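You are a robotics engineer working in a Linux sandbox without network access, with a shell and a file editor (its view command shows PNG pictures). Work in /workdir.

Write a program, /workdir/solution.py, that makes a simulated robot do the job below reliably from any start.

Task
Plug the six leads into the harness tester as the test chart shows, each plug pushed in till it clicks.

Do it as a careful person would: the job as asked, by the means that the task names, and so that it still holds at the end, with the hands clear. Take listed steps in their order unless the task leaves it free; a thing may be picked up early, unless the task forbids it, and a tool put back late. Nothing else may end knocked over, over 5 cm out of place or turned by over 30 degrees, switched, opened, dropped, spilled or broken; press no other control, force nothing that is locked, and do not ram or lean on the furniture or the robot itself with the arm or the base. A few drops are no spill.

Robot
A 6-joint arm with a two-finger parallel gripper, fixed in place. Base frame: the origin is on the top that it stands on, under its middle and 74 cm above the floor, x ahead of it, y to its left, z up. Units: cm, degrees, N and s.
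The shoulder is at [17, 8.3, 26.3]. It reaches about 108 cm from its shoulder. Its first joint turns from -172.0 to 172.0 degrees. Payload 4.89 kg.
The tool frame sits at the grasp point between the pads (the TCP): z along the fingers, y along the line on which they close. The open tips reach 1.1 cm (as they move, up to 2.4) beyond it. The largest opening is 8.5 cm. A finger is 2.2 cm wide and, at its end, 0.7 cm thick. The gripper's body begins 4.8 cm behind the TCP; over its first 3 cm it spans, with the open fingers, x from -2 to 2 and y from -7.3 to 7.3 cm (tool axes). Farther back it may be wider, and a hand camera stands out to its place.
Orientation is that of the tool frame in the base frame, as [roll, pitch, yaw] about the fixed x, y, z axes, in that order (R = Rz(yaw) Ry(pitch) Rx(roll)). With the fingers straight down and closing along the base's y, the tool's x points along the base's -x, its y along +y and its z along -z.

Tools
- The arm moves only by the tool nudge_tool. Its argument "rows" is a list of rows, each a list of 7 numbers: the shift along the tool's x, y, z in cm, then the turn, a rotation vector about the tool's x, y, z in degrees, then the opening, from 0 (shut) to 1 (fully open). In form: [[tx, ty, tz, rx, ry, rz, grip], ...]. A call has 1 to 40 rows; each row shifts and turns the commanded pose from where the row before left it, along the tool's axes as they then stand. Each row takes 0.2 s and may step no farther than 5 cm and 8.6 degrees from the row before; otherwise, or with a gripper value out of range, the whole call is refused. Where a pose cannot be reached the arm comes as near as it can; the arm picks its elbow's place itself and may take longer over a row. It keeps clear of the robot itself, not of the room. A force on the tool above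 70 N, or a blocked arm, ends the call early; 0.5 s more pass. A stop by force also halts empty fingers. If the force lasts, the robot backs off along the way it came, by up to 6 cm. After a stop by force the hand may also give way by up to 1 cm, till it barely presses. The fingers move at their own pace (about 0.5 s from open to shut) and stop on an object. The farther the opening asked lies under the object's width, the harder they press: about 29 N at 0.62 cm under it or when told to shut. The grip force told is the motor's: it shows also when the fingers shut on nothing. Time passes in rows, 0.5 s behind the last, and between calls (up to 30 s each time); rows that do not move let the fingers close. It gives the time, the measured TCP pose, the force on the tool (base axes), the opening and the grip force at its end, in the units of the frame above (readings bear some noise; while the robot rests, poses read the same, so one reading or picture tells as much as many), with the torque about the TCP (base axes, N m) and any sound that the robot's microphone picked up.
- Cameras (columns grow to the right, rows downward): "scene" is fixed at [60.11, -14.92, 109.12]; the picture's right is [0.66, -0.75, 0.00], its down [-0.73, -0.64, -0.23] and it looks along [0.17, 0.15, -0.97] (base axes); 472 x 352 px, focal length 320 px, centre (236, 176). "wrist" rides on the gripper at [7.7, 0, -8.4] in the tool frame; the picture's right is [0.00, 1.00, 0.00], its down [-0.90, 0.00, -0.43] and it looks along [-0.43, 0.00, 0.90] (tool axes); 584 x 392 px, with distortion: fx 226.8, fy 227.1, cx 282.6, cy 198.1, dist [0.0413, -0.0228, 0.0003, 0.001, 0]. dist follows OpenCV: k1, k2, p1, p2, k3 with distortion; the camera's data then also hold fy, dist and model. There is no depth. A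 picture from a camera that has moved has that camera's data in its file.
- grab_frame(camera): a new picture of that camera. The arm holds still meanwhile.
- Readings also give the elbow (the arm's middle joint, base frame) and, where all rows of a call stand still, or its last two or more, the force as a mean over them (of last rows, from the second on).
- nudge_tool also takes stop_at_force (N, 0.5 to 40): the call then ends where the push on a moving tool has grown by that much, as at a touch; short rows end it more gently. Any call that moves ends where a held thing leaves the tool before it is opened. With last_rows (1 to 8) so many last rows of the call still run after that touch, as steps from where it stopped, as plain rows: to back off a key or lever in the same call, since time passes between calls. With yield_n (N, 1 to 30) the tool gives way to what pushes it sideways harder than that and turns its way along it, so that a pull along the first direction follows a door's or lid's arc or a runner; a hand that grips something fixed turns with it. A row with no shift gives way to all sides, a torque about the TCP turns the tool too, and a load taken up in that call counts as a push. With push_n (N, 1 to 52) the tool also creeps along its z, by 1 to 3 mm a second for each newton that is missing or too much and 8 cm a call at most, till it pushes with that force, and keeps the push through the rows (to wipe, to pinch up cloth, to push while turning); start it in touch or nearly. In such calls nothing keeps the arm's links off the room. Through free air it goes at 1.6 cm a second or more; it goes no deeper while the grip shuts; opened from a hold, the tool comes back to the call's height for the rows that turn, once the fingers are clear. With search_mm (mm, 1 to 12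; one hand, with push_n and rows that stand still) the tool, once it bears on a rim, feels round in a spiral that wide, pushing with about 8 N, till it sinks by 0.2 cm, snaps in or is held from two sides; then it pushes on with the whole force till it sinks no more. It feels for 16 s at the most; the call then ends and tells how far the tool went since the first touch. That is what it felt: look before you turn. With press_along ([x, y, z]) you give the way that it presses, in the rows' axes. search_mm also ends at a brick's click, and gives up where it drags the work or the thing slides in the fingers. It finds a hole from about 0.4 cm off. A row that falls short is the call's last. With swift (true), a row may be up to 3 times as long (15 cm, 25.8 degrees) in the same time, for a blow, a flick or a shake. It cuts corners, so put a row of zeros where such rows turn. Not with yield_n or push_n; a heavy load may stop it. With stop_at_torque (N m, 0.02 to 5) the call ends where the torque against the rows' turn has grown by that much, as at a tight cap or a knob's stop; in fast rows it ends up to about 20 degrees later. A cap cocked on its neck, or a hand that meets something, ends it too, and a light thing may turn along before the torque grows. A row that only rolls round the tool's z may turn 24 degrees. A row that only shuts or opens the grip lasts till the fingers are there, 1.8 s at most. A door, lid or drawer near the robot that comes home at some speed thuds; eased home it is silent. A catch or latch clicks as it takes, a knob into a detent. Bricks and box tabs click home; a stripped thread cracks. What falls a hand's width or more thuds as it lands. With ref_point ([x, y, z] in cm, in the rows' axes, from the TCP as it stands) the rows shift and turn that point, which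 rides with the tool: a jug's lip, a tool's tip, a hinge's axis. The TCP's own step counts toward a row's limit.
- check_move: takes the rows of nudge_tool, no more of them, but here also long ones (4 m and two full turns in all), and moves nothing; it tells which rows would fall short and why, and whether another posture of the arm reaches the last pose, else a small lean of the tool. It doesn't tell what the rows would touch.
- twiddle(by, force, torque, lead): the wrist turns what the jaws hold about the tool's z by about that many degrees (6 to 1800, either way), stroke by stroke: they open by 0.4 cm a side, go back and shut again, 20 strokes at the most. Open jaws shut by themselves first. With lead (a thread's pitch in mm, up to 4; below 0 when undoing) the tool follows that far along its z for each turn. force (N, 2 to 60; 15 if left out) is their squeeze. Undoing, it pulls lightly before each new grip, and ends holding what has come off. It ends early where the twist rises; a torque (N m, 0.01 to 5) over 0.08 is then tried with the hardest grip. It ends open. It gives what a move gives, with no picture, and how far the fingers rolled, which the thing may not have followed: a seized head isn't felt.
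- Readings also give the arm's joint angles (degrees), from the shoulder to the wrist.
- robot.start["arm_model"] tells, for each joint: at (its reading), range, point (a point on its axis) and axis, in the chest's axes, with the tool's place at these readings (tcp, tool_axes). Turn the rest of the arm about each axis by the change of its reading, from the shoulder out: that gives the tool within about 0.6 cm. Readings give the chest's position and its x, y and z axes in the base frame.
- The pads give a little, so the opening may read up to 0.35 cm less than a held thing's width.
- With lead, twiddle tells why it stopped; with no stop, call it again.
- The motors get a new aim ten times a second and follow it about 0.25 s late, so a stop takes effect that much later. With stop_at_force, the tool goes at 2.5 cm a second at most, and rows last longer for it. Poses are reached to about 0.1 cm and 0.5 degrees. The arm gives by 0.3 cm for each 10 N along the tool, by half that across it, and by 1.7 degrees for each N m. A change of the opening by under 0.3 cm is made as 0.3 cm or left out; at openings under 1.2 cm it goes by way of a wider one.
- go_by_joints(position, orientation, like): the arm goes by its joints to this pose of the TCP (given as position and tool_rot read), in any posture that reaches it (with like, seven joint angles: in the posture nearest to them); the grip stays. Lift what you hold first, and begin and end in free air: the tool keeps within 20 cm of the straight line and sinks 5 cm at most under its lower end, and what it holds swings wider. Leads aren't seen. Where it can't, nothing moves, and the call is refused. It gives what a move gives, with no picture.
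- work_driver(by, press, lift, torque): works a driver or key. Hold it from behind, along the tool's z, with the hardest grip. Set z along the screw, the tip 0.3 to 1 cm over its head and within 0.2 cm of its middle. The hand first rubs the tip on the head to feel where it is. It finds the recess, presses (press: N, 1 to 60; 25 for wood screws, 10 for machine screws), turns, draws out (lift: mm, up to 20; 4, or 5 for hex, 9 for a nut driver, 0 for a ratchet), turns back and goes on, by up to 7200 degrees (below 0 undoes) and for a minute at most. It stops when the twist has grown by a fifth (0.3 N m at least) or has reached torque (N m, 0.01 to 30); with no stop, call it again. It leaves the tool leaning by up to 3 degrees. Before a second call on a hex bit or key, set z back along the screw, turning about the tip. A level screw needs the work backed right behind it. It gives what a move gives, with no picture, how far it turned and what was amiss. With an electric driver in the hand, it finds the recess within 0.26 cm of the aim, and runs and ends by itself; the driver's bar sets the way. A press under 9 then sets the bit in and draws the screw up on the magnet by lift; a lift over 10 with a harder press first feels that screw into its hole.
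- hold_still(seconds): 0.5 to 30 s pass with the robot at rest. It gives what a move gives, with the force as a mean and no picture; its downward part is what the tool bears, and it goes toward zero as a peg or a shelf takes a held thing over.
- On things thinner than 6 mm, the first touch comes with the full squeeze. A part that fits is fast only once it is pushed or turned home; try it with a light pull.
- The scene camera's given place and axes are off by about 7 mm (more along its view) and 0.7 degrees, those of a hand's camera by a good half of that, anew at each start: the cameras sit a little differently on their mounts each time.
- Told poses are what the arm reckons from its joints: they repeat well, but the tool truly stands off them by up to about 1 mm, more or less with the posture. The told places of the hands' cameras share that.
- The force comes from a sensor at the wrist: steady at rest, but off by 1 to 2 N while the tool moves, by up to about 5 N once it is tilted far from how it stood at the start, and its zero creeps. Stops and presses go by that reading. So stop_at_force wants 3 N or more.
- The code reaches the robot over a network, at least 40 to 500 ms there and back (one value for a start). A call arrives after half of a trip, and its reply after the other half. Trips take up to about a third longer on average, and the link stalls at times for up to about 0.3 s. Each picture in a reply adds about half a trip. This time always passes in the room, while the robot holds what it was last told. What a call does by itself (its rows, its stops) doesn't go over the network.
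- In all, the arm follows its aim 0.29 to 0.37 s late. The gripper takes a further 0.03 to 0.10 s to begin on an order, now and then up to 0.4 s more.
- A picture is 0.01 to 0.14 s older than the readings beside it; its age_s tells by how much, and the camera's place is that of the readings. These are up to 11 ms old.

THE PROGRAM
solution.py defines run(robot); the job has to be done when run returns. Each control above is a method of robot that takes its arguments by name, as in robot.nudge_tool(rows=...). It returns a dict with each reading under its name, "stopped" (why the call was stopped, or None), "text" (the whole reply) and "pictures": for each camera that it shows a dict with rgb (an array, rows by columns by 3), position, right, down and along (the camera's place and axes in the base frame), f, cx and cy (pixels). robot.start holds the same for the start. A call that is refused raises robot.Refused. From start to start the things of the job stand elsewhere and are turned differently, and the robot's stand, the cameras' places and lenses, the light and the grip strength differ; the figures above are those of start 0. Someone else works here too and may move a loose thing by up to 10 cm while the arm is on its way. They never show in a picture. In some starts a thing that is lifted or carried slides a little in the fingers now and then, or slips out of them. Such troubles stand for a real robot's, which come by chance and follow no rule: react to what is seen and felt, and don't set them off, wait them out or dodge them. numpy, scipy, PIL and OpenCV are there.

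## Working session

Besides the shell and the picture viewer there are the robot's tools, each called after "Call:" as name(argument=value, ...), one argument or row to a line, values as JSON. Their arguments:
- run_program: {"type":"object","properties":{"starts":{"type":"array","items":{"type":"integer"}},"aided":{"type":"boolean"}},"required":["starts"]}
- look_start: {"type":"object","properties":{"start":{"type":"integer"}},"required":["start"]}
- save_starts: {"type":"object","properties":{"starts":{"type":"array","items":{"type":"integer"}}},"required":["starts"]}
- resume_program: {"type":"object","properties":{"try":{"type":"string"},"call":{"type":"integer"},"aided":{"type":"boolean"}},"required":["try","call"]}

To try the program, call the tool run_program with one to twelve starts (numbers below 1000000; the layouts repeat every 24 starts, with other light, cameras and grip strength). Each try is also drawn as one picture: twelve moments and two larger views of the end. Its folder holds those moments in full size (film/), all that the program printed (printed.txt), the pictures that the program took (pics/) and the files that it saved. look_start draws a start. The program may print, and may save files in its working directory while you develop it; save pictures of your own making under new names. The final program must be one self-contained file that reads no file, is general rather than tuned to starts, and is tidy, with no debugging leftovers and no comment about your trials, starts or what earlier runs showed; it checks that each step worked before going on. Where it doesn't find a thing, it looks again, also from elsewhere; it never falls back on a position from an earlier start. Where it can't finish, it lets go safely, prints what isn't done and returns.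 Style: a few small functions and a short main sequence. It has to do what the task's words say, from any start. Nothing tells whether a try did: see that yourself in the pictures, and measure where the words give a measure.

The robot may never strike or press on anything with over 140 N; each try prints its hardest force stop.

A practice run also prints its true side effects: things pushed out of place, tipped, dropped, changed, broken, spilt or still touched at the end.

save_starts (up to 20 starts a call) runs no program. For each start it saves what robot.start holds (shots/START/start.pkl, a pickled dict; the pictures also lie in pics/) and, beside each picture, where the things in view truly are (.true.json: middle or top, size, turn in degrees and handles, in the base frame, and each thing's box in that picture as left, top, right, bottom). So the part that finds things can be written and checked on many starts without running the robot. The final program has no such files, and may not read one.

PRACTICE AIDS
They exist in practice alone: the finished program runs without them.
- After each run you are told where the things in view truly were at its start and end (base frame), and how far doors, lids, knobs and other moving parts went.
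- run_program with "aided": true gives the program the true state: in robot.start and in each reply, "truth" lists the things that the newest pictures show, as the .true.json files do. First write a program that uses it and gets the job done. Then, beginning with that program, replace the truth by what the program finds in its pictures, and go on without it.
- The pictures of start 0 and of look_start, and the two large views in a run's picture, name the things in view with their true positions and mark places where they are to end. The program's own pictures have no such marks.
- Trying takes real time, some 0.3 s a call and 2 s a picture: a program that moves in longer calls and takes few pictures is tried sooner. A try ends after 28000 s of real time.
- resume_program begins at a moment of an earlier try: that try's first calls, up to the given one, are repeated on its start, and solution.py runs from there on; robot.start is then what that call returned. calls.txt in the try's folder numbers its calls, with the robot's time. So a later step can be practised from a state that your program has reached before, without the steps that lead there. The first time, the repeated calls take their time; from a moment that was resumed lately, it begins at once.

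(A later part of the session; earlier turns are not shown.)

```bash
cd /workdir; ls runs; for d in runs/013*; do echo == $d; ls $d | grep -v '^f[0-9]' ; done; grep -v "stopped in row" runs/013_start8/log.txt | cut -c1-200
```

```text
002_start1
004_start0
005_start0
006_start0
007_start0
008_start0
009_start0
010_start19
010_start8
011_start10
011_start15
011_start17
011_start21
011_start4
011_start9
012_start0
013_start10
013_start19
013_start8
== runs/013_start10
calib.pkl
calls.txt
film
film.png
log.txt
pics
printed.txt
solution.py
== runs/013_start19
calib.pkl
calls.txt
film
film.png
log.txt
pics
printed.txt
solution.py
== runs/013_start8
calib.pkl
calls.txt
film
film.png
log.txt
pics
printed.txt
solution.py
[c27 f10 t32 w24] red [([6.1, -6.9], 4, 0.84), ([11.7, -6.4], 3, 0.83)] under set()
[c27 f10 t32 w24] blue [([-38.5, 2.8], 18, 0.72)] under set()
[c27 f10 t32 w24] yellow [([34.9, -16.0], 10, 0.89), ([29.4, -17.1], 11, 0.88)] under set()
[c27 f10 t32 w24] white [([-14.3, -15.8], 21, 0.94), ([-19.6, -17.8], 21, 0.93)] under set()
[c27 f10 t32 w24] orange [([-1.6, -5.3], -21, 0.86), ([-6.8, -3.3], -22, 0.83)] under {'white'}
[c27 f10 t32 w24] black [([21.3, -13.3], -26, 0.88), ([18.4, -9.8], -33, 0.82)] under {'red'}
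[c27 f10 t32 w24] ('red', 'orange', 'yellow', 'black', 'white', 'blue')
[c33 f13 t42 w29] plug red A1 [ 6.12 -6.89  0.8 ] [4.5 0.  0. ] 0.84 0.12 TRUE d[-0.07 -0.07  0.  ] yaw 4 tilt 90 z [0.0, 1.6]
[c38 f14 t50 w33] grasp [ 4.5  0.  42. ] 2.75 0.12 1.92 [ 0.3 -0.4] 0.77
[c41 f15 t72 w55] held [-0.5 -0.2] 0.75 1.92 TRUE d[ 0.   -0.28  0.05] yaw -0 tilt 89 z [5.0, 6.7]
[c43 f15 t79 w61] push A1 0 0 0.02 [17.9, 15.4, -5.2] 1.92 True
[c51 f18 t88 w68] plug red B2 [ 8.21 -8.76  0.8 ] [-57.1   0.    0. ] 0.82 1.55 TRUE d[-0.11  0.03  0.  ] yaw -57 tilt 90 z [0.0, 1.6]
[c55 f20 t93 w72] pull red 0.59 0.31 [  2.  -12.6   2.5] [-82.   0.   5.] to [  0.4 -17.2   0.8] [-35.   0.   0.]
[c59 f20 t102 w76] pinch 0.36
[c69 f23 t118 w95] plug red B2 [  1.9  -18.35   0.8 ] [-64.2   0.    0. ] 0.83 2.22 TRUE d[-0.18  0.02  0.  ] yaw -64 tilt 90 z [0.0, 1.6]
[c73 f25 t122 w99] pull red 0.59 0.22 [ -3.9 -21.    2.5] [-68.   0.   5.] to [ -5.2 -22.    0.8] [-60.   0.   0.]
[c77 f25 t131 w103] pinch 0.41
[c87 f28 t146 w117] plug red B2 [ -5.22 -21.47   0.8 ] [-59.4   0.    0. ] 0.82 2.37 TRUE d[-0.13  0.03  0.  ] yaw -60 tilt 90 z [0.0, 1.6]
[c91 f30 t151 w120] pull red 1.28 0.48 [-15.5 -25.9   2.5] [-104.    0.    5.] to [ -9.7 -23.6   0.8] [-57.   0.   0.]
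[c95 f30 t161 w124] pinch 0.36
[c105 f33 t175 w137] plug red B2 [ -8.56 -26.05   0.8 ] [-72.3   0.    0. ] 0.81 2.56 TRUE d[-0.13  0.02  0.  ] yaw -73 tilt 90 z [0.0, 1.6]
[c109 f35 t179 w140] pull red 0.93 0.12 [-14.7 -27.5   2.5] [-84.   0.   5.] to [-13.6 -24.1   0.8] [-121.    0.    0.]
[c113 f35 t188 w144] pinch 0.41
[c123 f38 t204 w160] plug red B2 [-11.26 -21.41   1.38] [-87.1   0.    1.3] 0.84 1.49 TRUE d[-0.04 -0.02 -0.18] yaw -88 tilt 91 z [0.4, 2.1]
[c128 f39 t215 w165] grasp [-115.1    0.    43.3] 3.87 1.49 0.28 [-0.8 -2.2] -0.09
[c128 f39 t215 w165] TROUBLE the red plug is not square in the fingers
[c136 f42 t226 w171] plug red B2 [ -9.78 -21.72   0.8 ] [-101.    0.    0.] 0.83 2.24 TRUE d[-0.1   0.01  0.1 ] yaw -101 tilt 88 z [0.0, 1.8]
[c140 f44 t230 w175] pull red 0.94 0.37 [-19.  -20.9   2.5] [-81.   0.   5.] to [-20.7 -23.8   0.8] [-76.   0.   0.]
[c144 f44 t240 w179] pinch 0.36
[c154 f47 t256 w196] plug orange B6 [-2.67 -6.81  0.8 ] [-41.3   0.    0. ] 0.85 0.14 TRUE d[-0.12 -0.06  0.  ] yaw -41 tilt 90 z [0.0, 1.6]
[c159 f48 t264 w199] grasp [-41.3   0.   42. ] 2.75 0.14 1.88 [-1.4 -1.3] 0.78
[c162 f49 t286 w214] held [1.3 1.6] 0.75 1.88 TRUE d[ 0.01  0.14 -0.05] yaw -0 tilt 90 z [5.0, 6.6]
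[c164 f49 t292 w219] push B6 0 0 0.07 [1.4, 4.4, -2.6] 1.88 True
[c172 f52 t300 w224] plug orange A5 [  2.16 -10.85   0.8 ] [55.9  0.   0. ] 0.85 0.09 TRUE d[-0.08 -0.07  0.  ] yaw 56 tilt 90 z [0.0, 1.6]
[c177 f53 t308 w227] grasp [55.9  0.  30. ] 2.75 0.09 1.92 [-0.3 -0.3] 0.77
[c179 f54 t317 w234] held [-1.  -2.4] 0.71 1.88 TRUE d[ 0.03  0.12 -0.05] yaw -0 tilt 90 z [4.9, 6.6]
[c181 f54 t323 w238] push A5 0 0 -0.1 [1.3, 3.5, -2.2] 1.88 True
[c189 f57 t332 w244] plug yellow A3 [ 29.38 -17.09   0.8 ] [11.1  0.   0. ] 0.89 0.16 TRUE d[-0.16 -0.09  0.  ] yaw 11 tilt 90 z [0.0, 1.6]
[c194 f58 t340 w247] grasp [11.1  0.  42. ] 2.75 0.16 1.92 [ 0.3 -0.6] 0.77
[c197 f59 t367 w269] held [-0.1  0.1] 0.77 1.92 TRUE d[ 0.09  0.13 -0.05] yaw -1 tilt 89 z [4.9, 6.6]
[c199 f59 t372 w272] push A3 0 0 -0.9 [1.7, 3.8, -2.1] 1.92 False
[c201 f59 t376 w275] push A3 0 0.25 -0.9 [1.7, 3.7, -2.4] 1.88 False
[c203 f59 t381 w279] push A3 0 -0.25 0.05 [18.2, 13.8, -3.7] 1.88 True
[c211 f62 t392 w285] plug yellow B4 [  9.97 -21.53   0.8 ] [-92.6   0.    0. ] 0.89 0.06 TRUE d[-0.12 -0.    0.  ] yaw -93 tilt 90 z [0.0, 1.6]
[c216 f63 t401 w289] grasp [-92.6   0.   20. ] 2.75 0.06 1.92 [-1.7 -1.4] 0.8
[c218 f64 t412 w298] held [1.6 1.6] 0.75 1.92 TRUE d[-0.01 -0.06  0.15] yaw -0 tilt 90 z [5.2, 6.8]
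[c220 f64 t418 w303] push B4 0 0 -0.0 [2.0, 2.4, -1.8] 1.88 True
[c246 f76 t462 w327] plug black A6 [-18.65 -28.93   1.02] [-77.6  19.1   3.9] 0.8 2.58 TRUE d[-0.15 -0.13 -0.22] yaw -79 tilt 90 z [0.0, 1.6]
[c250 f78 t470 w331] pull black 1.15 0.3 [-21.9 -29.7   2.5] [-74.   0.   5.] to [-21.5 -20.8   0.8] [-176.    0.    0.]
[c254 f78 t480 w335] pinch 0.71
[c254 f78 t480 w335] TROUBLE the black cable was not pinched alone
[c280 f90 t524 w360] plug black A6 [-18.66 -28.7    1.04] [-73.8  15.    4.8] 0.79 1.06 TRUE d[-0.07 -0.14 -0.24] yaw -76 tilt 90 z [0.0, 1.6]
[c284 f92 t531 w364] pull black 1.31 0.23 [-22.8 -29.9   2.5] [-74.   0.   5.] to [-26.2 -22.9   0.8] [-144.    0.    0.]
[c288 f92 t540 w366] pinch 0.28
[c316 f104 t596 w402] plug black B3 [-24.02 -22.48   1.06] [-106.7    0.     5.7] 0.69 1.49 TRUE d[-0.29 -0.2  -0.26] yaw -110 tilt 90 z [0.0, 1.6]
[c320 f106 t602 w406] pull black 0.39 0.09 [-29.1 -21.    2.5] [-107.    0.    5.] to [-28.8 -21.6   0.8] [-97.   0.   0.]
[c324 f106 t612 w410] pinch 0.32
[c334 f109 t626 w422] plug black B3 [-25.82 -23.34   1.  ] [-110.4    0.     6.2] 0.87 0.29 TRUE d[-0.19 -0.05 -0.2 ] yaw -111 tilt 90 z [0.0, 1.6]
[c339 f110 t637 w426] grasp [-110.4    0.    26.2] 2.75 0.29 1.88 [-2.6 -2.4] 0.8
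[c342 f111 t661 w450] held [2.3 2.2] 0.76 1.92 TRUE d[ 0.02 -0.12 -0.05] yaw -0 tilt 84 z [4.7, 6.8]
[c344 f111 t666 w453] push B3 0 0 -0.8 [1.8, 2.4, 0.4] 1.88 False
[c346 f111 t670 w456] push B3 0 0.25 -0.44 [1.0, -0.3, 0.9] 1.88 False
[c348 f111 t674 w458] push B3 0 -0.25 -0.88 [2.2, 2.9, -1.1] 1.92 False
[c350 f111 t678 w461] push B3 -0.2 0 -0.78 [2.2, 3.0, 0.4] 1.88 False
[c352 f111 t682 w463] push B3 0.2 0 -0.84 [1.8, 3.1, -1.7] 1.88 False
[c355 f111 t705 w485] TROUBLE the plug did not click into B3
[c363 f114 t717 w491] plug black B3 [-11.89 -16.88   0.8 ] [-70.6   0.    0. ] 0.77 0.32 
[c368 f115 t726 w495] grasp [-55.6   0.   42. ] 3.35 0.32 1.96 [-0.7 -1.8] 0.7
[c371 f116 t744 w512] held [-1.1  1.3] 0.7 1.96 TRUE d[ 0.16  0.02 -0.15] yaw -7 tilt 90 z [4.9, 6.5]
[c373 f116 t749 w516] push B3 0 0 -0.88 [1.7, 4.6, -1.4] 1.96 False
[c375 f116 t752 w519] push B3 0 0.25 -0.84 [1.9, 4.2, -0.5] 1.96 False
[c377 f116 t756 w523] push B3 0 -0.25 -0.74 [0.9, 3.6, -1.5] 1.92 False
[c379 f116 t761 w527] push B3 -0.2 0 -0.53 [1.2, 4.6, -0.6] 1.92 False
[c381 f116 t766 w531] push B3 0.2 0 -0.36 [0.7, 3.9, -1.7] 1.92 False
[c383 f116 t783 w549] TROUBLE the plug did not click into B3
[c391 f119 t791 w555] plug black B3 [-15.51 -26.55   1.09] [146.5  -0.    7.5] 0.87 None TRUE d[-0.11 -0.04 -0.29] yaw 148 tilt 90 z [0.0, 1.7]
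[c395 f121 t797 w559] pull black 0.46 0.09 [-13.  -22.2   2.5] [-21.   0.   5.] to [ -6.1 -22.8   0.8] [94.  0.  0.]
[c399 f121 t806 w562] pinch 0.36
[c409 f124 t823 w576] plug white B5 [-26.21 -16.85   1.11] [-74.9   0.    5.4] 0.79 1.28 TRUE d[-0.07 -0.17 -0.31] yaw -79 tilt 90 z [0.0, 1.6]
[c413 f126 t828 w580] pull white 0.3 0.14 [-32.4 -18.1   2.5] [-79.   0.   5.] to [-29.5 -20.6   0.8] [-23.   0.   0.]
[c417 f126 t839 w583] pinch 0.36
[c427 f129 t853 w595] plug white B5 [-25.69 -20.59   0.8 ] [-58.5   0.    0. ] 0.89 0.04 TRUE d[-0.1  -0.04  0.  ] yaw -58 tilt 90 z [0.0, 1.6]
[c432 f130 t863 w598] grasp [-58.5   0.   20. ] 2.75 0.04 1.92 [1.3 1.2] 0.82
[c435 f131 t890 w619] held [1.  1.1] 0.72 1.92 TRUE d[-0.04 -0.28 -0.05] yaw -0 tilt 90 z [5.0, 6.6]
[c437 f131 t896 w624] push B5 0 0 0.15 [5.0, 3.6, -1.7] 1.88 True
[c445 f134 t907 w632] plug white A4 [ -6.25 -28.17   0.8 ] [94.6  0.   0. ] 0.89 0.1 TRUE d[-0.1  -0.05  0.  ] yaw 95 tilt 90 z [0.0, 1.6]
[c450 f135 t918 w635] grasp [94.6  0.  42. ] 2.75 0.1 1.92 [-0.8 -0.8] 0.8
[c452 f136 t931 w645] held [-2.7 -3.5] 0.74 1.92 TRUE d[-0.01  0.12 -0.05] yaw 1 tilt 90 z [5.0, 6.6]
[c454 f136 t937 w649] push A4 0 0 -0.21 [2.3, 5.0, -3.2] 1.88 True
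[c462 f139 t947 w655] plug blue B1 [-33.33   5.13   0.8 ] [17.  0.  0.] 0.89 None TRUE d[-0.13 -0.09  0.  ] yaw 17 tilt 90 z [0.0, 1.6]
[c466 f141 t952 w658] pull blue 0.53 0.23 [-30.4  -4.3   2.7] [17.  0. 25.] to [-31.1 -11.5   0.8] [3. 0. 0.]
[c470 f141 t960 w660] pinch 0.28
[c480 f144 t976 w671] plug blue B1 [-30.71 -11.34   0.8 ] [3.8 0.  0. ] 0.89 0.03 TRUE d[-0.09 -0.02  0.  ] yaw 4 tilt 90 z [0.0, 1.6]
[c485 f145 t983 w674] grasp [ 3.8  0.  20. ] 2.75 0.03 1.92 [-0.5 -0.2] 0.75
[c488 f146 t1006 w692] held [0.5 0.3] 0.72 1.92 TRUE d[0.08 0.03 0.05] yaw -1 tilt 90 z [5.0, 6.7]
[c490 f146 t1012 w696] push B1 0 0 -0.03 [3.4, 3.3, -2.1] 1.88 True
[c500 f150 t1025 w704] plug blue A2 [-24.25 -16.82   0.8 ] [52.9  0.   0. ] 0.88 0.1 TRUE d[-0.12  0.01  0.  ] yaw 53 tilt 90 z [0.0, 1.6]
[c505 f151 t1035 w708] grasp [52.9  0.  42. ] 2.75 0.1 1.92 [0.8 2.8] 0.77
[c507 f152 t1044 w717] held [-0.7 -2.6] 0.77 1.88 TRUE d[-0.03 -0.08 -0.05] yaw -1 tilt 90 z [5.0, 6.6]
[c509 f152 t1050 w722] push A2 0 0 0.02 [4.7, 4.9, -2.7] 1.88 True
[c517 f155 t1060 w729] red [([-6.3, -2.6], -14, 0.7)] under {'yellow', 'blue', 'orange', 'white'}
[c517 f155 t1060 w729] black [([-0.8, -25.1], 164, 0.9), ([5.1, -24.5], -108, 0.88)] under {'blue', 'white'}
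[c517 f155 t1060 w729] ('red', 'black')
[c523 f158 t1068 w735] plug red B2 [-6.2  -2.43  0.8 ] [-15.7   0.    0. ] 0.47 None TRUE d[-0.05  0.01  0.  ] yaw -17 tilt 90 z [0.0, 1.6]
[c527 f160 t1073 w739] pull red 1.21 0.51 [ -9.1 -13.3   2.5] [9. 0. 5.] to [-15.5 -14.3   0.8] [-49.   0.   0.]
[c531 f160 t1080 w742] pinch 0.48
[c559 f172 t1128 w778] plug red B2 [-11.14  -7.1    0.8 ] [-28.3   0.    0. ] 0.63 2.06 TRUE d[-0.14 -0.04  0.  ] yaw -28 tilt 90 z [0.0, 1.6]
[c563 f174 t1133 w782] pull red 0.46 0.1 [-13.2 -10.9   2.5] [-28.   0.   5.] to [-13.6 -11.5   0.8] [-29.   0.   0.]
[c567 f174 t1141 w785] pinch 0.32
[c577 f177 t1153 w797] plug red B2 [-12.02 -11.29   0.8 ] [-32.4   0.    0. ] 0.83 0.36 TRUE d[-0.11 -0.09  0.  ] yaw -33 tilt 90 z [0.0, 1.6]
[c582 f178 t1160 w800] grasp [-4.4  0.  20. ] 3.87 0.36 1.92 [6.5 6.8] 0.71
[c584 f179 t1172 w818] held [ 0.2 -0.1] 0.73 1.92 TRUE d[ 0.05 -0.47 -0.05] yaw -0 tilt 90 z [4.9, 6.6]
[c586 f179 t1178 w826] push B2 0 0 0.3 [14.7, 8.5, -3.8] 1.92 True
[c612 f191 t1220 w847] plug black A6 [  6.95 -25.3    1.07] [-90.   17.7  -0.1] 0.9 0.05 TRUE d[-0.15  0.03  0.03] yaw -89 tilt 90 z [-0.1, 2.3]
[c617 f192 t1229 w851] grasp [-90.   17.7  19.9] 2.75 0.05 2.0 [-0.3 -0.3] 0.71
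[c617 f192 t1229 w851] TROUBLE the black plug is not square in the fingers
[c643 f204 t1274 w875] plug black A6 [  6.99 -25.36   1.12] [-92.3  18.2  -0.5] 0.92 0.05 TRUE d[-0.12  0.02 -0.02] yaw -91 tilt 90 z [-0.1, 2.4]
[c648 f205 t1284 w878] grasp [-92.3  18.2  19.5] 2.75 0.05 2.0 [-0.5 -0.3] 0.76
[c648 f205 t1284 w878] TROUBLE the black plug is not square in the fingers
[c674 f217 t1327 w901] plug black B3 [  7.03 -25.34   1.07] [-92.4  16.5  -0.1] 0.91 0.05 TRUE d[-0.15 -0.01  0.03] yaw -91 tilt 90 z [-0.1, 2.4]
[c678 f219 t1333 w904] pull black 0.51 0.13 [  3.7 -25.4   2.5] [-84.   0.   5.] to [  2.4 -24.1   0.8] [-116.    0.    0.]
[c682 f219 t1342 w908] pinch 0.69
[c682 f219 t1342 w908] TROUBLE the black cable was not pinched alone
[c708 f231 t1387 w933] plug black A6 [  7.29 -25.08   1.03] [-91.6  20.   -0. ] 0.92 0.05 TRUE d[-0.14  0.02  0.07] yaw -90 tilt 90 z [-0.1, 2.3]
[c717 f234 t1402 w940] grasp [-91.6  20.   20. ] 2.75 0.05 1.92 [-0.7 -0.5] 0.77
[c719 f235 t1415 w956] held [1.7 1.7] 0.75 1.92 TRUE d[-0.07 -0.03  0.05] yaw -0 tilt 89 z [5.0, 6.8]
[c721 f235 t1420 w960] push A6 0 0 -0.68 [2.1, 4.3, -1.8] 1.92 False
[c723 f235 t1424 w963] push A6 0 0.25 -0.86 [1.3, 3.6, -1.2] 1.92 False
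[c725 f235 t1428 w967] push A6 0 -0.25 -0.68 [1.7, 3.7, 0.9] 1.92 False
[c727 f235 t1433 w972] push A6 -0.2 0 -0.34 [0.7, 2.8, -1.8] 1.92 False
[c729 f235 t1436 w975] push A6 0.2 0 -0.41 [1.5, 3.6, -1.6] 1.92 False
[c731 f235 t1451 w992] TROUBLE the plug did not click into A6
[c757 f247 t1497 w1018] plug black A6 [  6.19 -22.65   1.05] [-78.6  15.4  -0.3] 0.91 0.05 TRUE d[-0.16 -0.    0.15] yaw -77 tilt 90 z [-0.1, 2.4]
[c761 f249 t1503 w1021] pull black 0.39 0.14 [  2.  -23.6   2.5] [-83.   0.   5.] to [  2.6 -25.    0.8] [-47.   0.   0.]
[c765 f249 t1512 w1024] pinch 0.28
[c793 f261 t1559 w1051] plug black A6 [ -0.37 -26.49   1.03] [-72.    0.   -0.4] 0.89 0.0 TRUE d[-0.18 -0.05  0.17] yaw -71 tilt 90 z [-0.1, 2.4]
[c798 f262 t1568 w1054] grasp [-72.    0.   19.6] 2.75 0.0 2.37 [0.7 0.5] 0.78
[c798 f262 t1568 w1054] TROUBLE the black plug is not square in the fingers
[c800 f262 t1570 w1055] SEATED 10 {'A1': 'red', 'B6': 'orange', 'A5': 'orange', 'A3': 'yellow', 'B4': 'yellow', 'B5': 'white', 'A4': 'white', 'B1': 'blue', 'A2': 'blue', 'B2': 'red'}
```

```bash
cd /workdir; grep -v "stopped in row" runs/013_start10/log.txt | cut -c1-200; cat vf.py
```

```text
[c27 f10 t33 w26] red [([6.7, -5.4], -29, 0.87), ([1.7, -3.0], -25, 0.81)] under {'orange'}
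[c27 f10 t33 w26] blue [([-27.8, -4.9], -4, 0.9), ([-33.5, -4.6], -4, 0.89)] under set()
[c27 f10 t33 w26] yellow [([28.1, -9.7], -21, 0.88), ([33.2, -11.7], -21, 0.88)] under set()
[c27 f10 t33 w26] white [([-17.4, -11.4], 13, 0.93), ([-22.9, -12.7], 14, 0.91)] under set()
[c27 f10 t33 w26] orange [([-5.8, -13.0], 20, 0.79), ([-3.4, -12.9], 35, 0.68)] under {'red'}
[c27 f10 t33 w26] black [([17.8, -10.1], 6, 0.85), ([12.2, -10.5], 6, 0.8)] under set()
[c27 f10 t33 w26] ('red', 'black', 'orange', 'yellow', 'white', 'blue')
[c33 f13 t45 w31] plug red A1 [ 1.71 -2.9   0.8 ] [-26.4   0.    0. ] 0.82 0.2 TRUE d[-0.01  0.11 -0.  ] yaw -26 tilt 90 z [0.0, 1.6]
[c38 f14 t52 w34] grasp [-11.4   0.   42. ] 3.35 0.2 1.91 [-0.8 -2.8] 0.74
[c41 f15 t72 w58] held [-2.1 -1.7] 0.78 1.91 TRUE d[-0.    0.39  0.05] yaw -2 tilt 90 z [5.1, 6.8]
[c43 f15 t77 w62] push A1 0 0 -1.08 [1.8, -3.1, -0.8] 1.91 False
[c45 f15 t81 w65] push A1 0 0.25 -1.07 [1.0, -2.5, -1.7] 1.91 False
[c47 f15 t86 w71] push A1 0 -0.25 -0.15 [0.6, -2.0, 1.4] 1.91 True
[c55 f18 t94 w77] plug red B2 [ 4.41 -7.3   0.8 ] [-64.1   0.    0. ] 0.84 0.08 TRUE d[-0.01  0.1  -0.  ] yaw -64 tilt 90 z [0.0, 1.6]
[c60 f19 t102 w81] grasp [-64.1   0.   30. ] 2.75 0.08 1.91 [-0.6 -0.9] 0.75
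[c62 f20 t110 w92] held [0.4 0.5] 0.77 1.91 TRUE d[-0.    0.11  0.05] yaw -1 tilt 90 z [5.1, 6.7]
[c64 f20 t116 w98] push B2 0 0 0.04 [-6.2, -19.8, 1.3] 1.91 True
[c72 f23 t124 w104] plug black A6 [ 12.25 -10.5    0.8 ] [4.7 0.  0. ] 0.8 0.04 
[c77 f24 t132 w107] grasp [ 4.7  0.  42. ] 2.75 0.04 1.91 [0.2 0.4] 0.74
[c79 f25 t146 w118] held [-1.4 -1.1] 0.79 1.91 
[c82 f25 t154 w124] TROUBLE the arm fell short of a pose
[c108 f37 t189 w145] plug black A6 [-4.65 -1.45  0.56] [  2.5 -23.7   2.7] 0.37 None 
[c112 f39 t194 w149] pull black 0.58 0.4 [ -2.6 -19.6   2.5] [15.  0.  5.] to [ -3.5 -18.4   0.8] [-1.  0.  0.]
[c116 f39 t202 w151] pinch 0.33
[c126 f42 t219 w166] plug black B3 [  7.76 -19.57   0.8 ] [-18.6   0.    0. ] 0.82 0.02 
[c131 f43 t226 w168] grasp [-18.6   0.   12. ] 2.75 0.02 1.88 [2.1 1.9] 0.63
[c133 f44 t236 w175] held [-0.1 -0.2] 0.6 1.88 
[c135 f44 t242 w179] push B3 0 0 0.14 [-3.2, -17.1, -0.7] 1.88 True
[c143 f47 t252 w185] plug black A6 [ -5.14 -18.01   1.02] [71.8 -0.   4.9] 0.82 0.18 
[c148 f48 t261 w188] grasp [71.8  0.  34.9] 2.75 0.18 1.91 [0.5 0.4] 0.69
[c150 f49 t270 w194] held [-0.2 -0. ] 0.78 1.91 
[c152 f49 t275 w199] push A6 0 0 -0.75 [0.8, -2.4, -0.2] 1.88 False
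[c154 f49 t280 w202] push A6 0 0.25 -0.31 [0.6, -2.7, -1.8] 1.91 False
[c156 f49 t285 w206] push A6 0 -0.25 -0.73 [1.4, -2.1, -0.2] 1.88 False
[c158 f49 t289 w210] push A6 -0.2 0 -0.64 [0.9, -3.0, 0.4] 1.88 False
[c160 f49 t294 w212] push A6 0.2 0 -0.68 [1.6, -2.2, -0.9] 1.88 False
[c162 f49 t304 w220] TROUBLE the plug did not click into A6
[c170 f52 t313 w225] plug black A6 [ -5.09 -18.09   1.  ] [73.3 -0.   4.5] 0.8 0.19 
[c175 f53 t322 w228] grasp [73.3  0.  34.5] 2.75 0.19 1.91 [1.8 1.5] 0.69
[c177 f54 t331 w235] held [-1.3 -0.9] 0.77 1.91 
[c179 f54 t336 w238] push A6 0 0 -0.69 [1.3, -0.8, -0.9] 1.88 False
[c181 f54 t341 w242] push A6 0 0.25 -0.29 [0.7, -2.1, -1.6] 1.91 False
[c183 f54 t346 w246] push A6 0 -0.25 -0.69 [1.0, -3.2, -0.5] 1.88 False
[c185 f54 t350 w249] push A6 -0.2 0 -0.66 [0.7, -2.8, -0.7] 1.88 False
[c187 f54 t354 w252] push A6 0.2 0 -0.72 [1.3, -2.3, -1.3] 1.88 False
[c189 f54 t365 w262] TROUBLE the plug did not click into A6
[c197 f57 t374 w267] plug black A6 [ -5.03 -18.13   1.02] [74.7 -0.   4.4] 0.81 0.18 
[c201 f59 t378 w271] pull black 0.28 0.09 [  1.1 -19.7   2.5] [79.  0.  5.] to [ -1.4 -20.2   0.8] [51.  0.  0.]
[c205 f59 t388 w275] pinch 0.36
[c215 f62 t401 w284] plug black A6 [ -2.34 -23.08   0.8 ] [90.6  0.   0. ] 0.79 0.0 
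[c220 f63 t410 w287] grasp [90.6  0.  20. ] 2.75 0.0 1.91 [0.7 1.1] 0.78
[c222 f64 t421 w297] held [-0.5 -0.4] 0.75 1.88 
[c224 f64 t427 w301] push A6 0 0 0.06 [-1.7, -20.1, -2.9] 1.88 True
[c232 f67 t435 w306] plug orange B6 [-12.99 -14.07   0.8 ] [90.  0.  0.] 0.84 0.57 TRUE d[-0.    0.07 -0.  ] yaw 90 tilt 90 z [0.0, 1.6]
[c236 f69 t440 w310] pull orange 0.57 0.29 [ -8.7 -14.2   2.5] [61.  0.  5.] to [-10.1 -18.2   0.8] [19.  0.  0.]
[c240 f69 t449 w314] pinch 0.4
[c250 f72 t461 w325] plug orange B6 [-13.7  -15.22   0.8 ] [77.5  0.   0. ] 0.84 0.37 TRUE d[-0.09  0.12 -0.  ] yaw 77 tilt 90 z [0.0, 1.6]
[c255 f73 t470 w329] grasp [49.5 -9.  15. ] 3.87 0.37 1.95 [-11.3 -11. ] 0.75
[c258 f74 t493 w353] held [-0.9 -0.8] 0.78 1.95 TRUE d[-0.2   0.82  0.15] yaw 4 tilt 89 z [5.1, 6.8]
[c260 f74 t499 w357] push B6 0 0 -1.08 [0.4, -1.7, 1.6] 1.95 False
[c262 f74 t503 w359] push B6 0 0.25 -1.07 [1.3, -0.5, 1.8] 1.95 False
[c264 f74 t507 w362] push B6 0 -0.25 -1.14 [5.8, 1.6, 0.3] 1.91 False
[c266 f74 t511 w365] push B6 -0.2 0 -1.08 [6.6, -0.8, 1.5] 1.95 False
[c268 f74 t515 w367] push B6 0.2 0 -0.98 [1.4, -1.0, -0.1] 1.95 False
[c269 f74 t517 w368] TROUBLE the plug did not click into B6
[c295 f86 t552 w388] plug orange A5 [  1.34 -19.37   1.07] [119.3  -0.   -8.3] 0.83 0.94 TRUE d[-0.13  0.07 -0.07] yaw 119 tilt 81 z [-0.1, 2.2]
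[c299 f88 t557 w392] pull orange 0.76 0.3 [  7.6 -15.7   2.5] [94.  0.  5.] to [  7.8 -21.8   0.8] [51.  0.  0.]
[c303 f88 t572 w402] pinch 0.4
[c331 f100 t612 w431] plug orange A5 [  3.05 -18.77   1.53] [118.5  -0.   -0.2] 0.86 0.39 TRUE d[-0.04  0.08 -0.13] yaw 119 tilt 88 z [0.4, 2.5]
[c336 f101 t622 w435] grasp [90.5  0.  19.8] 3.87 0.39 1.91 [ -9.  -10.2] 0.78
[c338 f102 t634 w446] held [-2.3 -0.9] 0.79 1.91 TRUE d[-0.    0.7   0.05] yaw 0 tilt 89 z [5.0, 6.8]
[c340 f102 t639 w451] push A5 0 0 -0.52 [-2.2, -2.7, -1.1] 1.91 True
[c366 f114 t673 w469] plug orange B6 [24.36 -2.05  4.42] [-7.1  0.  -2.5] 0.52 0.02 TRUE d[-0.16  0.17  0.38] yaw -5 tilt 85 z [3.8, 5.8]
[c371 f115 t680 w471] grasp [-6.7 -9.  12.4] 2.75 0.02 2.05 [-0.1  1.4] 0.07
[c373 f115 t683 w473] TROUBLE the orange lead was caught or dropped on the way
[c381 f118 t692 w479] TROUBLE the orange plug is no longer there
[c387 f121 t698 w483] TROUBLE the orange plug is no longer there
[c393 f124 t703 w487] plug orange B6 [15.69 -1.64  1.42] [-78.7  -0.  -13.2] 0.36 None TRUE d[ 0.11  0.06 -0.02] yaw 67 tilt 78 z [-0.2, 3.0]
[c397 f126 t708 w490] pull orange 0.83 0.39 [12.2 -6.7  2.7] [17.  0. 25.] to [13.1 -8.4  0.8] [-50.   0.   0.]
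[c401 f126 t715 w493] pinch 0.33
[c411 f129 t728 w503] plug orange B6 [15.29 -9.38  1.2 ] [-88.3  -0.   -0.6] 0.87 None TRUE d[-0.08  0.09  0.  ] yaw 90 tilt 90 z [-0.1, 2.4]
[c415 f131 t732 w507] pull orange 0.45 0.1 [ 10.9 -12.9   2.5] [8. 0. 5.] to [ 11.9 -12.8   0.8] [-76.   0.   0.]
[c419 f131 t740 w509] pinch 0.26
[c429 f134 t752 w517] plug orange B6 [ 12.14 -12.79   1.18] [-91.1  -0.   -1.1] 0.88 0.15 TRUE d[-0.03  0.1   0.02] yaw 88 tilt 90 z [-0.1, 2.4]
[c434 f135 t761 w520] grasp [-75.9  -9.   13.9] 3.35 0.15 1.68 [-4.  -2.4] 0.7
[c434 f135 t761 w520] TROUBLE the orange plug is not square in the fingers
[c442 f138 t770 w526] plug yellow A3 [27.96 -9.69  0.8 ] [-21.   0.   0.] 0.89 0.08 TRUE d[-0.05  0.11 -0.  ] yaw -21 tilt 90 z [0.0, 1.6]
[c447 f139 t778 w529] grasp [-21.   0.  42.] 2.75 0.08 1.91 [0.2 0.7] 0.75
[c450 f140 t804 w550] held [0.5 0.7] 0.79 1.91 TRUE d[-0.    0.09 -0.15] yaw 0 tilt 91 z [4.8, 6.5]
[c452 f140 t811 w555] push A3 0 0 0.1 [-1.2, -3.1, -0.5] 1.91 True
[c462 f144 t823 w562] plug yellow B4 [ 15.16 -21.72   0.8 ] [-84.5   0.    0. ] 0.88 0.35 TRUE d[-0.05  0.14 -0.  ] yaw -85 tilt 90 z [0.0, 1.6]
[c467 f145 t832 w565] grasp [-84.5   0.   12. ] 2.75 0.35 1.91 [1.5 3.3] 0.78
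[c469 f146 t843 w580] held [2.8 1.1] 0.72 1.91 TRUE d[-0.   -0.09 -0.05] yaw 0 tilt 90 z [5.0, 6.6]
[c471 f146 t849 w586] push B4 0 0 0.21 [-4.0, -13.4, 0.7] 1.88 True
[c479 f149 t858 w593] plug white B5 [-18.41 -12.77   0.8 ] [-15.4   0.    0. ] 0.82 0.33 TRUE d[ 0.02  0.16 -0.  ] yaw -16 tilt 90 z [0.0, 1.6]
[c484 f150 t867 w596] grasp [-15.4   0.   42. ] 2.75 0.33 1.88 [ 0. -1.] 0.73
[c487 f151 t891 w617] held [-0.9  0.1] 0.76 1.88 TRUE d[-0.    0.32  0.15] yaw -1 tilt 90 z [5.2, 6.8]
[c490 f151 t899 w625] TROUBLE the arm fell short of a pose
[c516 f163 t940 w653] plug white B5 [-13.93 -19.85   1.14] [ 94.3 -17.   -4.4] 0.94 0.24 TRUE d[-0.06  0.14 -0.04] yaw 94 tilt 88 z [-0.1, 2.3]
[c521 f164 t952 w656] grasp [ 79.3 -17.   25.6] 3.35 0.24 1.91 [-1.1 -2.1] 0.65
[c524 f165 t973 w672] held [-3.4 -2.8] 0.66 1.91 TRUE d[-0.    0.32 -0.15] yaw 0 tilt 95 z [4.6, 6.7]
[c526 f165 t981 w676] push B5 0 0 -1.01 [1.6, -2.7, -1.8] 1.91 False
[c528 f165 t985 w679] push B5 0 0.25 -0.96 [2.1, -1.4, -1.0] 1.91 False
[c530 f165 t990 w682] push B5 0 -0.25 -0.59 [1.3, 0.0, 1.1] 1.91 False
[c532 f165 t995 w685] push B5 -0.2 0 -0.05 [2.5, 6.4, 0.0] 1.88 True
[c540 f168 t1006 w692] plug white A4 [-58.21 -19.4    4.32] [-3.8 20.4 -9.3] 0.69 None TRUE d[78.61 16.42 -3.52] yaw 33 tilt 90 z [0.0, 1.6]
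[c541 f168 t1009 w693] TROUBLE the arm fell short of a pose
[c542 f168 t1010 w693] TROUBLE the arm fell short of a pose
[c543 f168 t1010 w693] TROUBLE the arm fell short of a pose
[c544 f168 t1011 w693] TROUBLE the arm fell short of a pose
[c545 f168 t1012 w694] TROUBLE the arm fell short of a pose
[c546 f168 t1013 w694] TROUBLE the arm fell short of a pose
[c552 f171 t1020 w699] plug blue B1 [-27.81  -4.93   0.8 ] [-4.3  0.   0. ] 0.88 0.05 TRUE d[-0.09  0.11 -0.  ] yaw -4 tilt 90 z [0.0, 1.6]
[c557 f172 t1028 w702] grasp [-4.3  0.  42. ] 2.75 0.05 1.88 [0.  0.7] 0.78
[c560 f173 t1050 w718] held [-0.2 -0.7] 0.79 1.88 TRUE d[0.1  0.2  0.05] yaw 0 tilt 91 z [5.1, 6.7]
[c563 f173 t1057 w724] TROUBLE the arm fell short of a pose
[c589 f185 t1096 w745] plug blue A2 [-19.74 -14.22   0.8 ] [45.5  0.   0. ] 0.87 0.72 TRUE d[-0.06  0.11 -0.  ] yaw 46 tilt 90 z [0.0, 1.6]
[c593 f187 t1101 w749] pull blue 0.64 0.38 [ -8.2 -22.6   2.5] [61.  0.  5.] to [-17.4 -19.1   0.8] [4. 0. 0.]
[c597 f187 t1110 w752] pinch 0.33
[c607 f190 t1126 w767] plug blue B1 [-1.39 -8.4   2.32] [-12.1   0.  -13.2] 0.91 0.59 TRUE d[-0.01  0.1  -0.12] yaw -11 tilt 76 z [0.8, 3.5]
[c612 f191 t1135 w772] grasp [-27.1   0.   -1.2] 3.35 0.59 0.0 [-0.5  0.3] -0.48
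[c612 f191 t1135 w772] TROUBLE the blue plug is not square in the fingers
[c620 f194 t1144 w781] plug blue B1 [-2.01 -7.47  1.7 ] [ -2.6   0.  -19.2] 0.87 0.4 TRUE d[-0.09  0.17 -0.2 ] yaw -3 tilt 69 z [-0.1, 3.2]
[c625 f195 t1152 w786] grasp [-17.6   0.   10.8] 3.35 0.4 1.85 [-0.7 -0.7] -0.28
[c627 f196 t1164 w798] held [-4.5 -4.9] -0.23 1.85 TRUE d[-0.    1.6  -0.15] yaw 5 tilt 102 z [4.2, 7.1]
[c629 f196 t1171 w802] push B1 0 0 0.42 [1.1, -11.1, 0.9] 0.0 False
[c631 f196 t1176 w803] push B1 0 0.25 0.43 [-0.9, -8.7, -0.4] 0.0 False
[c633 f196 t1181 w804] push B1 0 -0.25 0.64 [1.1, -6.7, -0.8] 0.0 False
[c635 f196 t1186 w806] push B1 -0.2 0 0.51 [0.6, -8.2, -0.7] 0.0 False
[c637 f196 t1191 w808] push B1 0.2 0 0.49 [-0.6, -8.9, -0.6] 0.0 False
[c637 f196 t1191 w808] TROUBLE the plug did not click into B1
[c645 f199 t1200 w813] plug blue A2 [-18.88 -20.37   1.01] [66.4  0.   2.5] 0.9 0.09 TRUE d[-0.02  0.16 -0.21] yaw 66 tilt 90 z [0.0, 1.6]
[c649 f201 t1204 w816] pull blue 0.3 0.12 [-14.1 -22.7   2.5] [62.  0.  5.] to [-18.  -24.4   0.8] [-0.  0.  0.]
[c653 f201 t1213 w818] pinch 0.36
[c663 f204 t1228 w831] plug blue B1 [ 1.03 -9.63  2.33] [-14.5   0.  -11.2] 0.92 0.56 TRUE d[-0.12  0.13 -0.23] yaw -14 tilt 78 z [0.8, 3.5]
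[c668 f205 t1237 w833] grasp [-14.5   0.    0.8] 2.75 0.56 1.95 [0.3 1.5] 0.72
[c670 f206 t1246 w841] held [-0. -1.] 0.73 1.95 TRUE d[-0.    0.1  -0.05] yaw 1 tilt 89 z [4.9, 6.7]
[c672 f206 t1252 w846] push B1 0 0 -0.84 [0.7, -1.7, -0.5] 1.95 False
[c674 f206 t1256 w851] push B1 0 0.25 -0.73 [-2.4, -1.6, -0.5] 1.95 False
[c676 f206 t1260 w855] push B1 0 -0.25 -0.86 [1.2, -2.1, -1.1] 1.91 False
[c678 f206 t1264 w858] push B1 -0.2 0 -0.83 [0.5, -2.5, -0.9] 1.91 False
[c680 f206 t1269 w861] push B1 0.2 0 -0.89 [1.1, -1.9, -1.0] 1.91 False
[c682 f206 t1276 w869] TROUBLE the plug did not click into B1
[c690 f209 t1286 w877] blue [([-19.7, -23.6], 60, 0.89), ([3.1, -8.7], -16, 0.86)] under {'yellow', 'orange', 'red'}
[c690 f209 t1286 w877] white [([20.5, -3.3], 34, 0.81)] under set()
[c690 f209 t1286 w877] orange [([13.4, -1.9], -100, 0.47)] under set()
[c690 f209 t1286 w877] ('orange', 'blue', 'white')
[c714 f221 t1320 w894] plug orange B6 [13.82 -2.06  0.8 ] [-93.3   0.    0. ] 0.41 None TRUE d[-0.22 -0.02  0.7 ] yaw 31 tilt 71 z [-0.3, 3.3]
[c718 f223 t1325 w896] TROUBLE the orange plug cannot be gripped
[c742 f235 t1356 w914] plug orange B6 [13.84 -2.06  0.8 ] [-92.5   0.    0. ] 0.41 None TRUE d[-0.25 -0.03  0.7 ] yaw 31 tilt 71 z [-0.3, 3.3]
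[c746 f237 t1361 w916] TROUBLE the orange plug cannot be gripped
[c770 f249 t1395 w934] plug orange B6 [13.82 -2.07  0.8 ] [-91.9   0.    0. ] 0.45 None TRUE d[-0.22 -0.02  0.7 ] yaw 31 tilt 71 z [-0.3, 3.3]
[c774 f251 t1400 w937] TROUBLE the orange plug cannot be gripped
[c798 f263 t1434 w955] plug orange B6 [13.77 -2.07  0.96] [-96.9   0.   -0.3] 0.4 None TRUE d[-0.17 -0.02  0.54] yaw 31 tilt 71 z [-0.3, 3.3]
[c802 f265 t1438 w958] TROUBLE the orange plug cannot be gripped
[c826 f277 t1471 w976] plug orange B6 [13.82 -2.08  0.8 ] [-92.1   0.    0. ] 0.42 None TRUE d[-0.22 -0.01  0.7 ] yaw 31 tilt 71 z [-0.3, 3.3]
[c830 f279 t1476 w979] TROUBLE the orange plug cannot be gripped
[c854 f291 t1512 w999] plug orange B6 [13.82 -2.09  0.8 ] [-91.1   0.    0. ] 0.45 None TRUE d[-0.22 -0.    0.7 ] yaw 31 tilt 71 z [-0.3, 3.3]
[c858 f293 t1518 w1002] TROUBLE the orange plug cannot be gripped
[c864 f296 t1525 w1008] plug blue B1 [ 0.34 -9.73  3.7 ] [-9.5 -0.  12.3] 0.92 1.02 TRUE d[-0.04  0.13 -0.1 ] yaw -10 tilt 102 z [2.2, 5.1]
[c868 f298 t1530 w1012] pull blue 0.66 0.29 [ -0.4 -23.8   2.5] [6. 0. 5.] to [  1.4 -14.7   0.8] [15.  0.  0.]
[c872 f298 t1538 w1014] pinch 0.33
[c890 f305 t1563 w1031] plug blue A2 [-10.87 -24.89   0.8 ] [47.  0.  0.] 0.87 0.03 TRUE d[-0.02  0.08 -0.  ] yaw 47 tilt 90 z [0.0, 1.6]
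[c895 f306 t1572 w1033] grasp [47.  0. 30.] 2.75 0.03 1.88 [0.9 0.8] 0.82
[c897 f307 t1585 w1042] held [-1.1 -1. ] 0.76 1.88 TRUE d[-0.    0.09 -0.15] yaw 0 tilt 90 z [4.9, 6.6]
[c899 f307 t1591 w1046] push A2 0 0 0.02 [1.3, -2.7, -0.8] 1.88 True
[c907 f310 t1600 w1052] plug blue B1 [  0.12 -13.93   1.48] [-39.6   0.    3.2] 0.89 0.61 TRUE d[-0.11  0.14 -0.18] yaw -39 tilt 92 z [0.3, 2.3]
[c911 f312 t1606 w1057] pull blue 0.61 0.32 [ -2.  -16.5   2.5] [-15.   0.   5.] to [ -6.7 -16.1   0.8] [-84.   0.   0.]
[c915 f312 t1614 w1061] pinch 0.36
[c925 f315 t1630 w1075] plug blue B1 [ -6.14 -14.42   1.1 ] [-62.2  -0.   -1.4] 0.9 0.34 TRUE d[-0.05  0.12 -0.2 ] yaw -61 tilt 87 z [-0.1, 1.8]
[c930 f316 t1639 w1078] grasp [-62.2   0.   28.6] 2.75 0.34 1.91 [-2.6 -5.3] 0.76
[c932 f317 t1649 w1087] held [0.4 2. ] 0.81 1.91 TRUE d[-0.    0.3  -0.35] yaw -2 tilt 91 z [4.7, 6.3]
[c934 f317 t1654 w1091] push B1 0 0 -1.01 [1.4, -2.2, -0.8] 1.88 False
[c936 f317 t1660 w1095] push B1 0 0.25 -0.14 [0.7, -3.1, -2.3] 1.88 True
[c946 f321 t1672 w1105] plug white A4 [20.48 -3.16  0.8 ] [31.3  0.   0. ] 0.56 None TRUE d[-0.08  0.17 -0.  ] yaw 33 tilt 90 z [0.0, 1.6]
[c950 f323 t1679 w1109] pull white 0.71 0.51 [ 25.1 -15.4   2.5] [-14.   0.  45.] to [ 21.1 -12.6   0.8] [-1.  0.  0.]
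[c954 f323 t1687 w1111] pinch 0.33
[c964 f326 t1704 w1126] plug white A4 [ 30.63 -12.66   1.02] [-40.3   0.    1.2] 0.93 0.04 TRUE d[-0.02  0.19 -0.22] yaw -41 tilt 90 z [0.0, 1.6]
[c969 f327 t1715 w1129] grasp [-40.3   0.   43.2] 2.75 0.04 1.91 [ 0.1 -0.7] 0.73
[c972 f328 t1737 w1152] held [-1.  -1.7] 0.79 1.91 TRUE d[ 0.1   0.29 -0.45] yaw -2 tilt 89 z [4.5, 6.2]
[c974 f328 t1743 w1157] push A4 0 0 -0.85 [1.3, -1.5, -2.4] 1.88 False
[c976 f328 t1748 w1162] push A4 0 0.25 -0.03 [0.4, -2.1, 0.5] 1.88 True
[c978 f328 t1750 w1162] SEATED 11 {'A1': 'red', 'B2': 'red', 'B3': 'black', 'A6': 'black', 'A5': 'orange', 'A3': 'yellow', 'B4': 'yellow', 'B5': 'white', 'A2': 'blue', 'B1': 'blue', 'A4': 'white'}
import sys,pickle,cv2,numpy as np
d=sys.argv[1]; ims=[]
def load(d,n):
    f=pickle.load(open(f'{d}/f{int(n):03d}.pkl','rb'))
    if f['pic']['rgb'].ndim<3: f['pic']['rgb']=cv2.imdecode(f['pic']['rgb'],1)
    return f
if __name__=='__main__':
    for n in sys.argv[2:]:
        z=n.endswith('z'); n=n.rstrip('z')
        im=load(d,n)['pic']['rgb'][...,::-1].copy()
        if z: im=cv2.resize(im[130:326,140:432],(584,392),interpolation=cv2.INTER_CUBIC)
        im=cv2.resize(im,(584,392))
        cv2.putText(im,n,(5,20),0,.7,(255,0,255),2); ims.append(im)
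    k=2 if len(ims)<=6 else 3
    while len(ims)%k: ims.append(ims[0]*0)
    cv2.imwrite('tmp/a.png',np.vstack([np.hstack(ims[i:i+k]) for i in range(0,len(ims),k)]))
```

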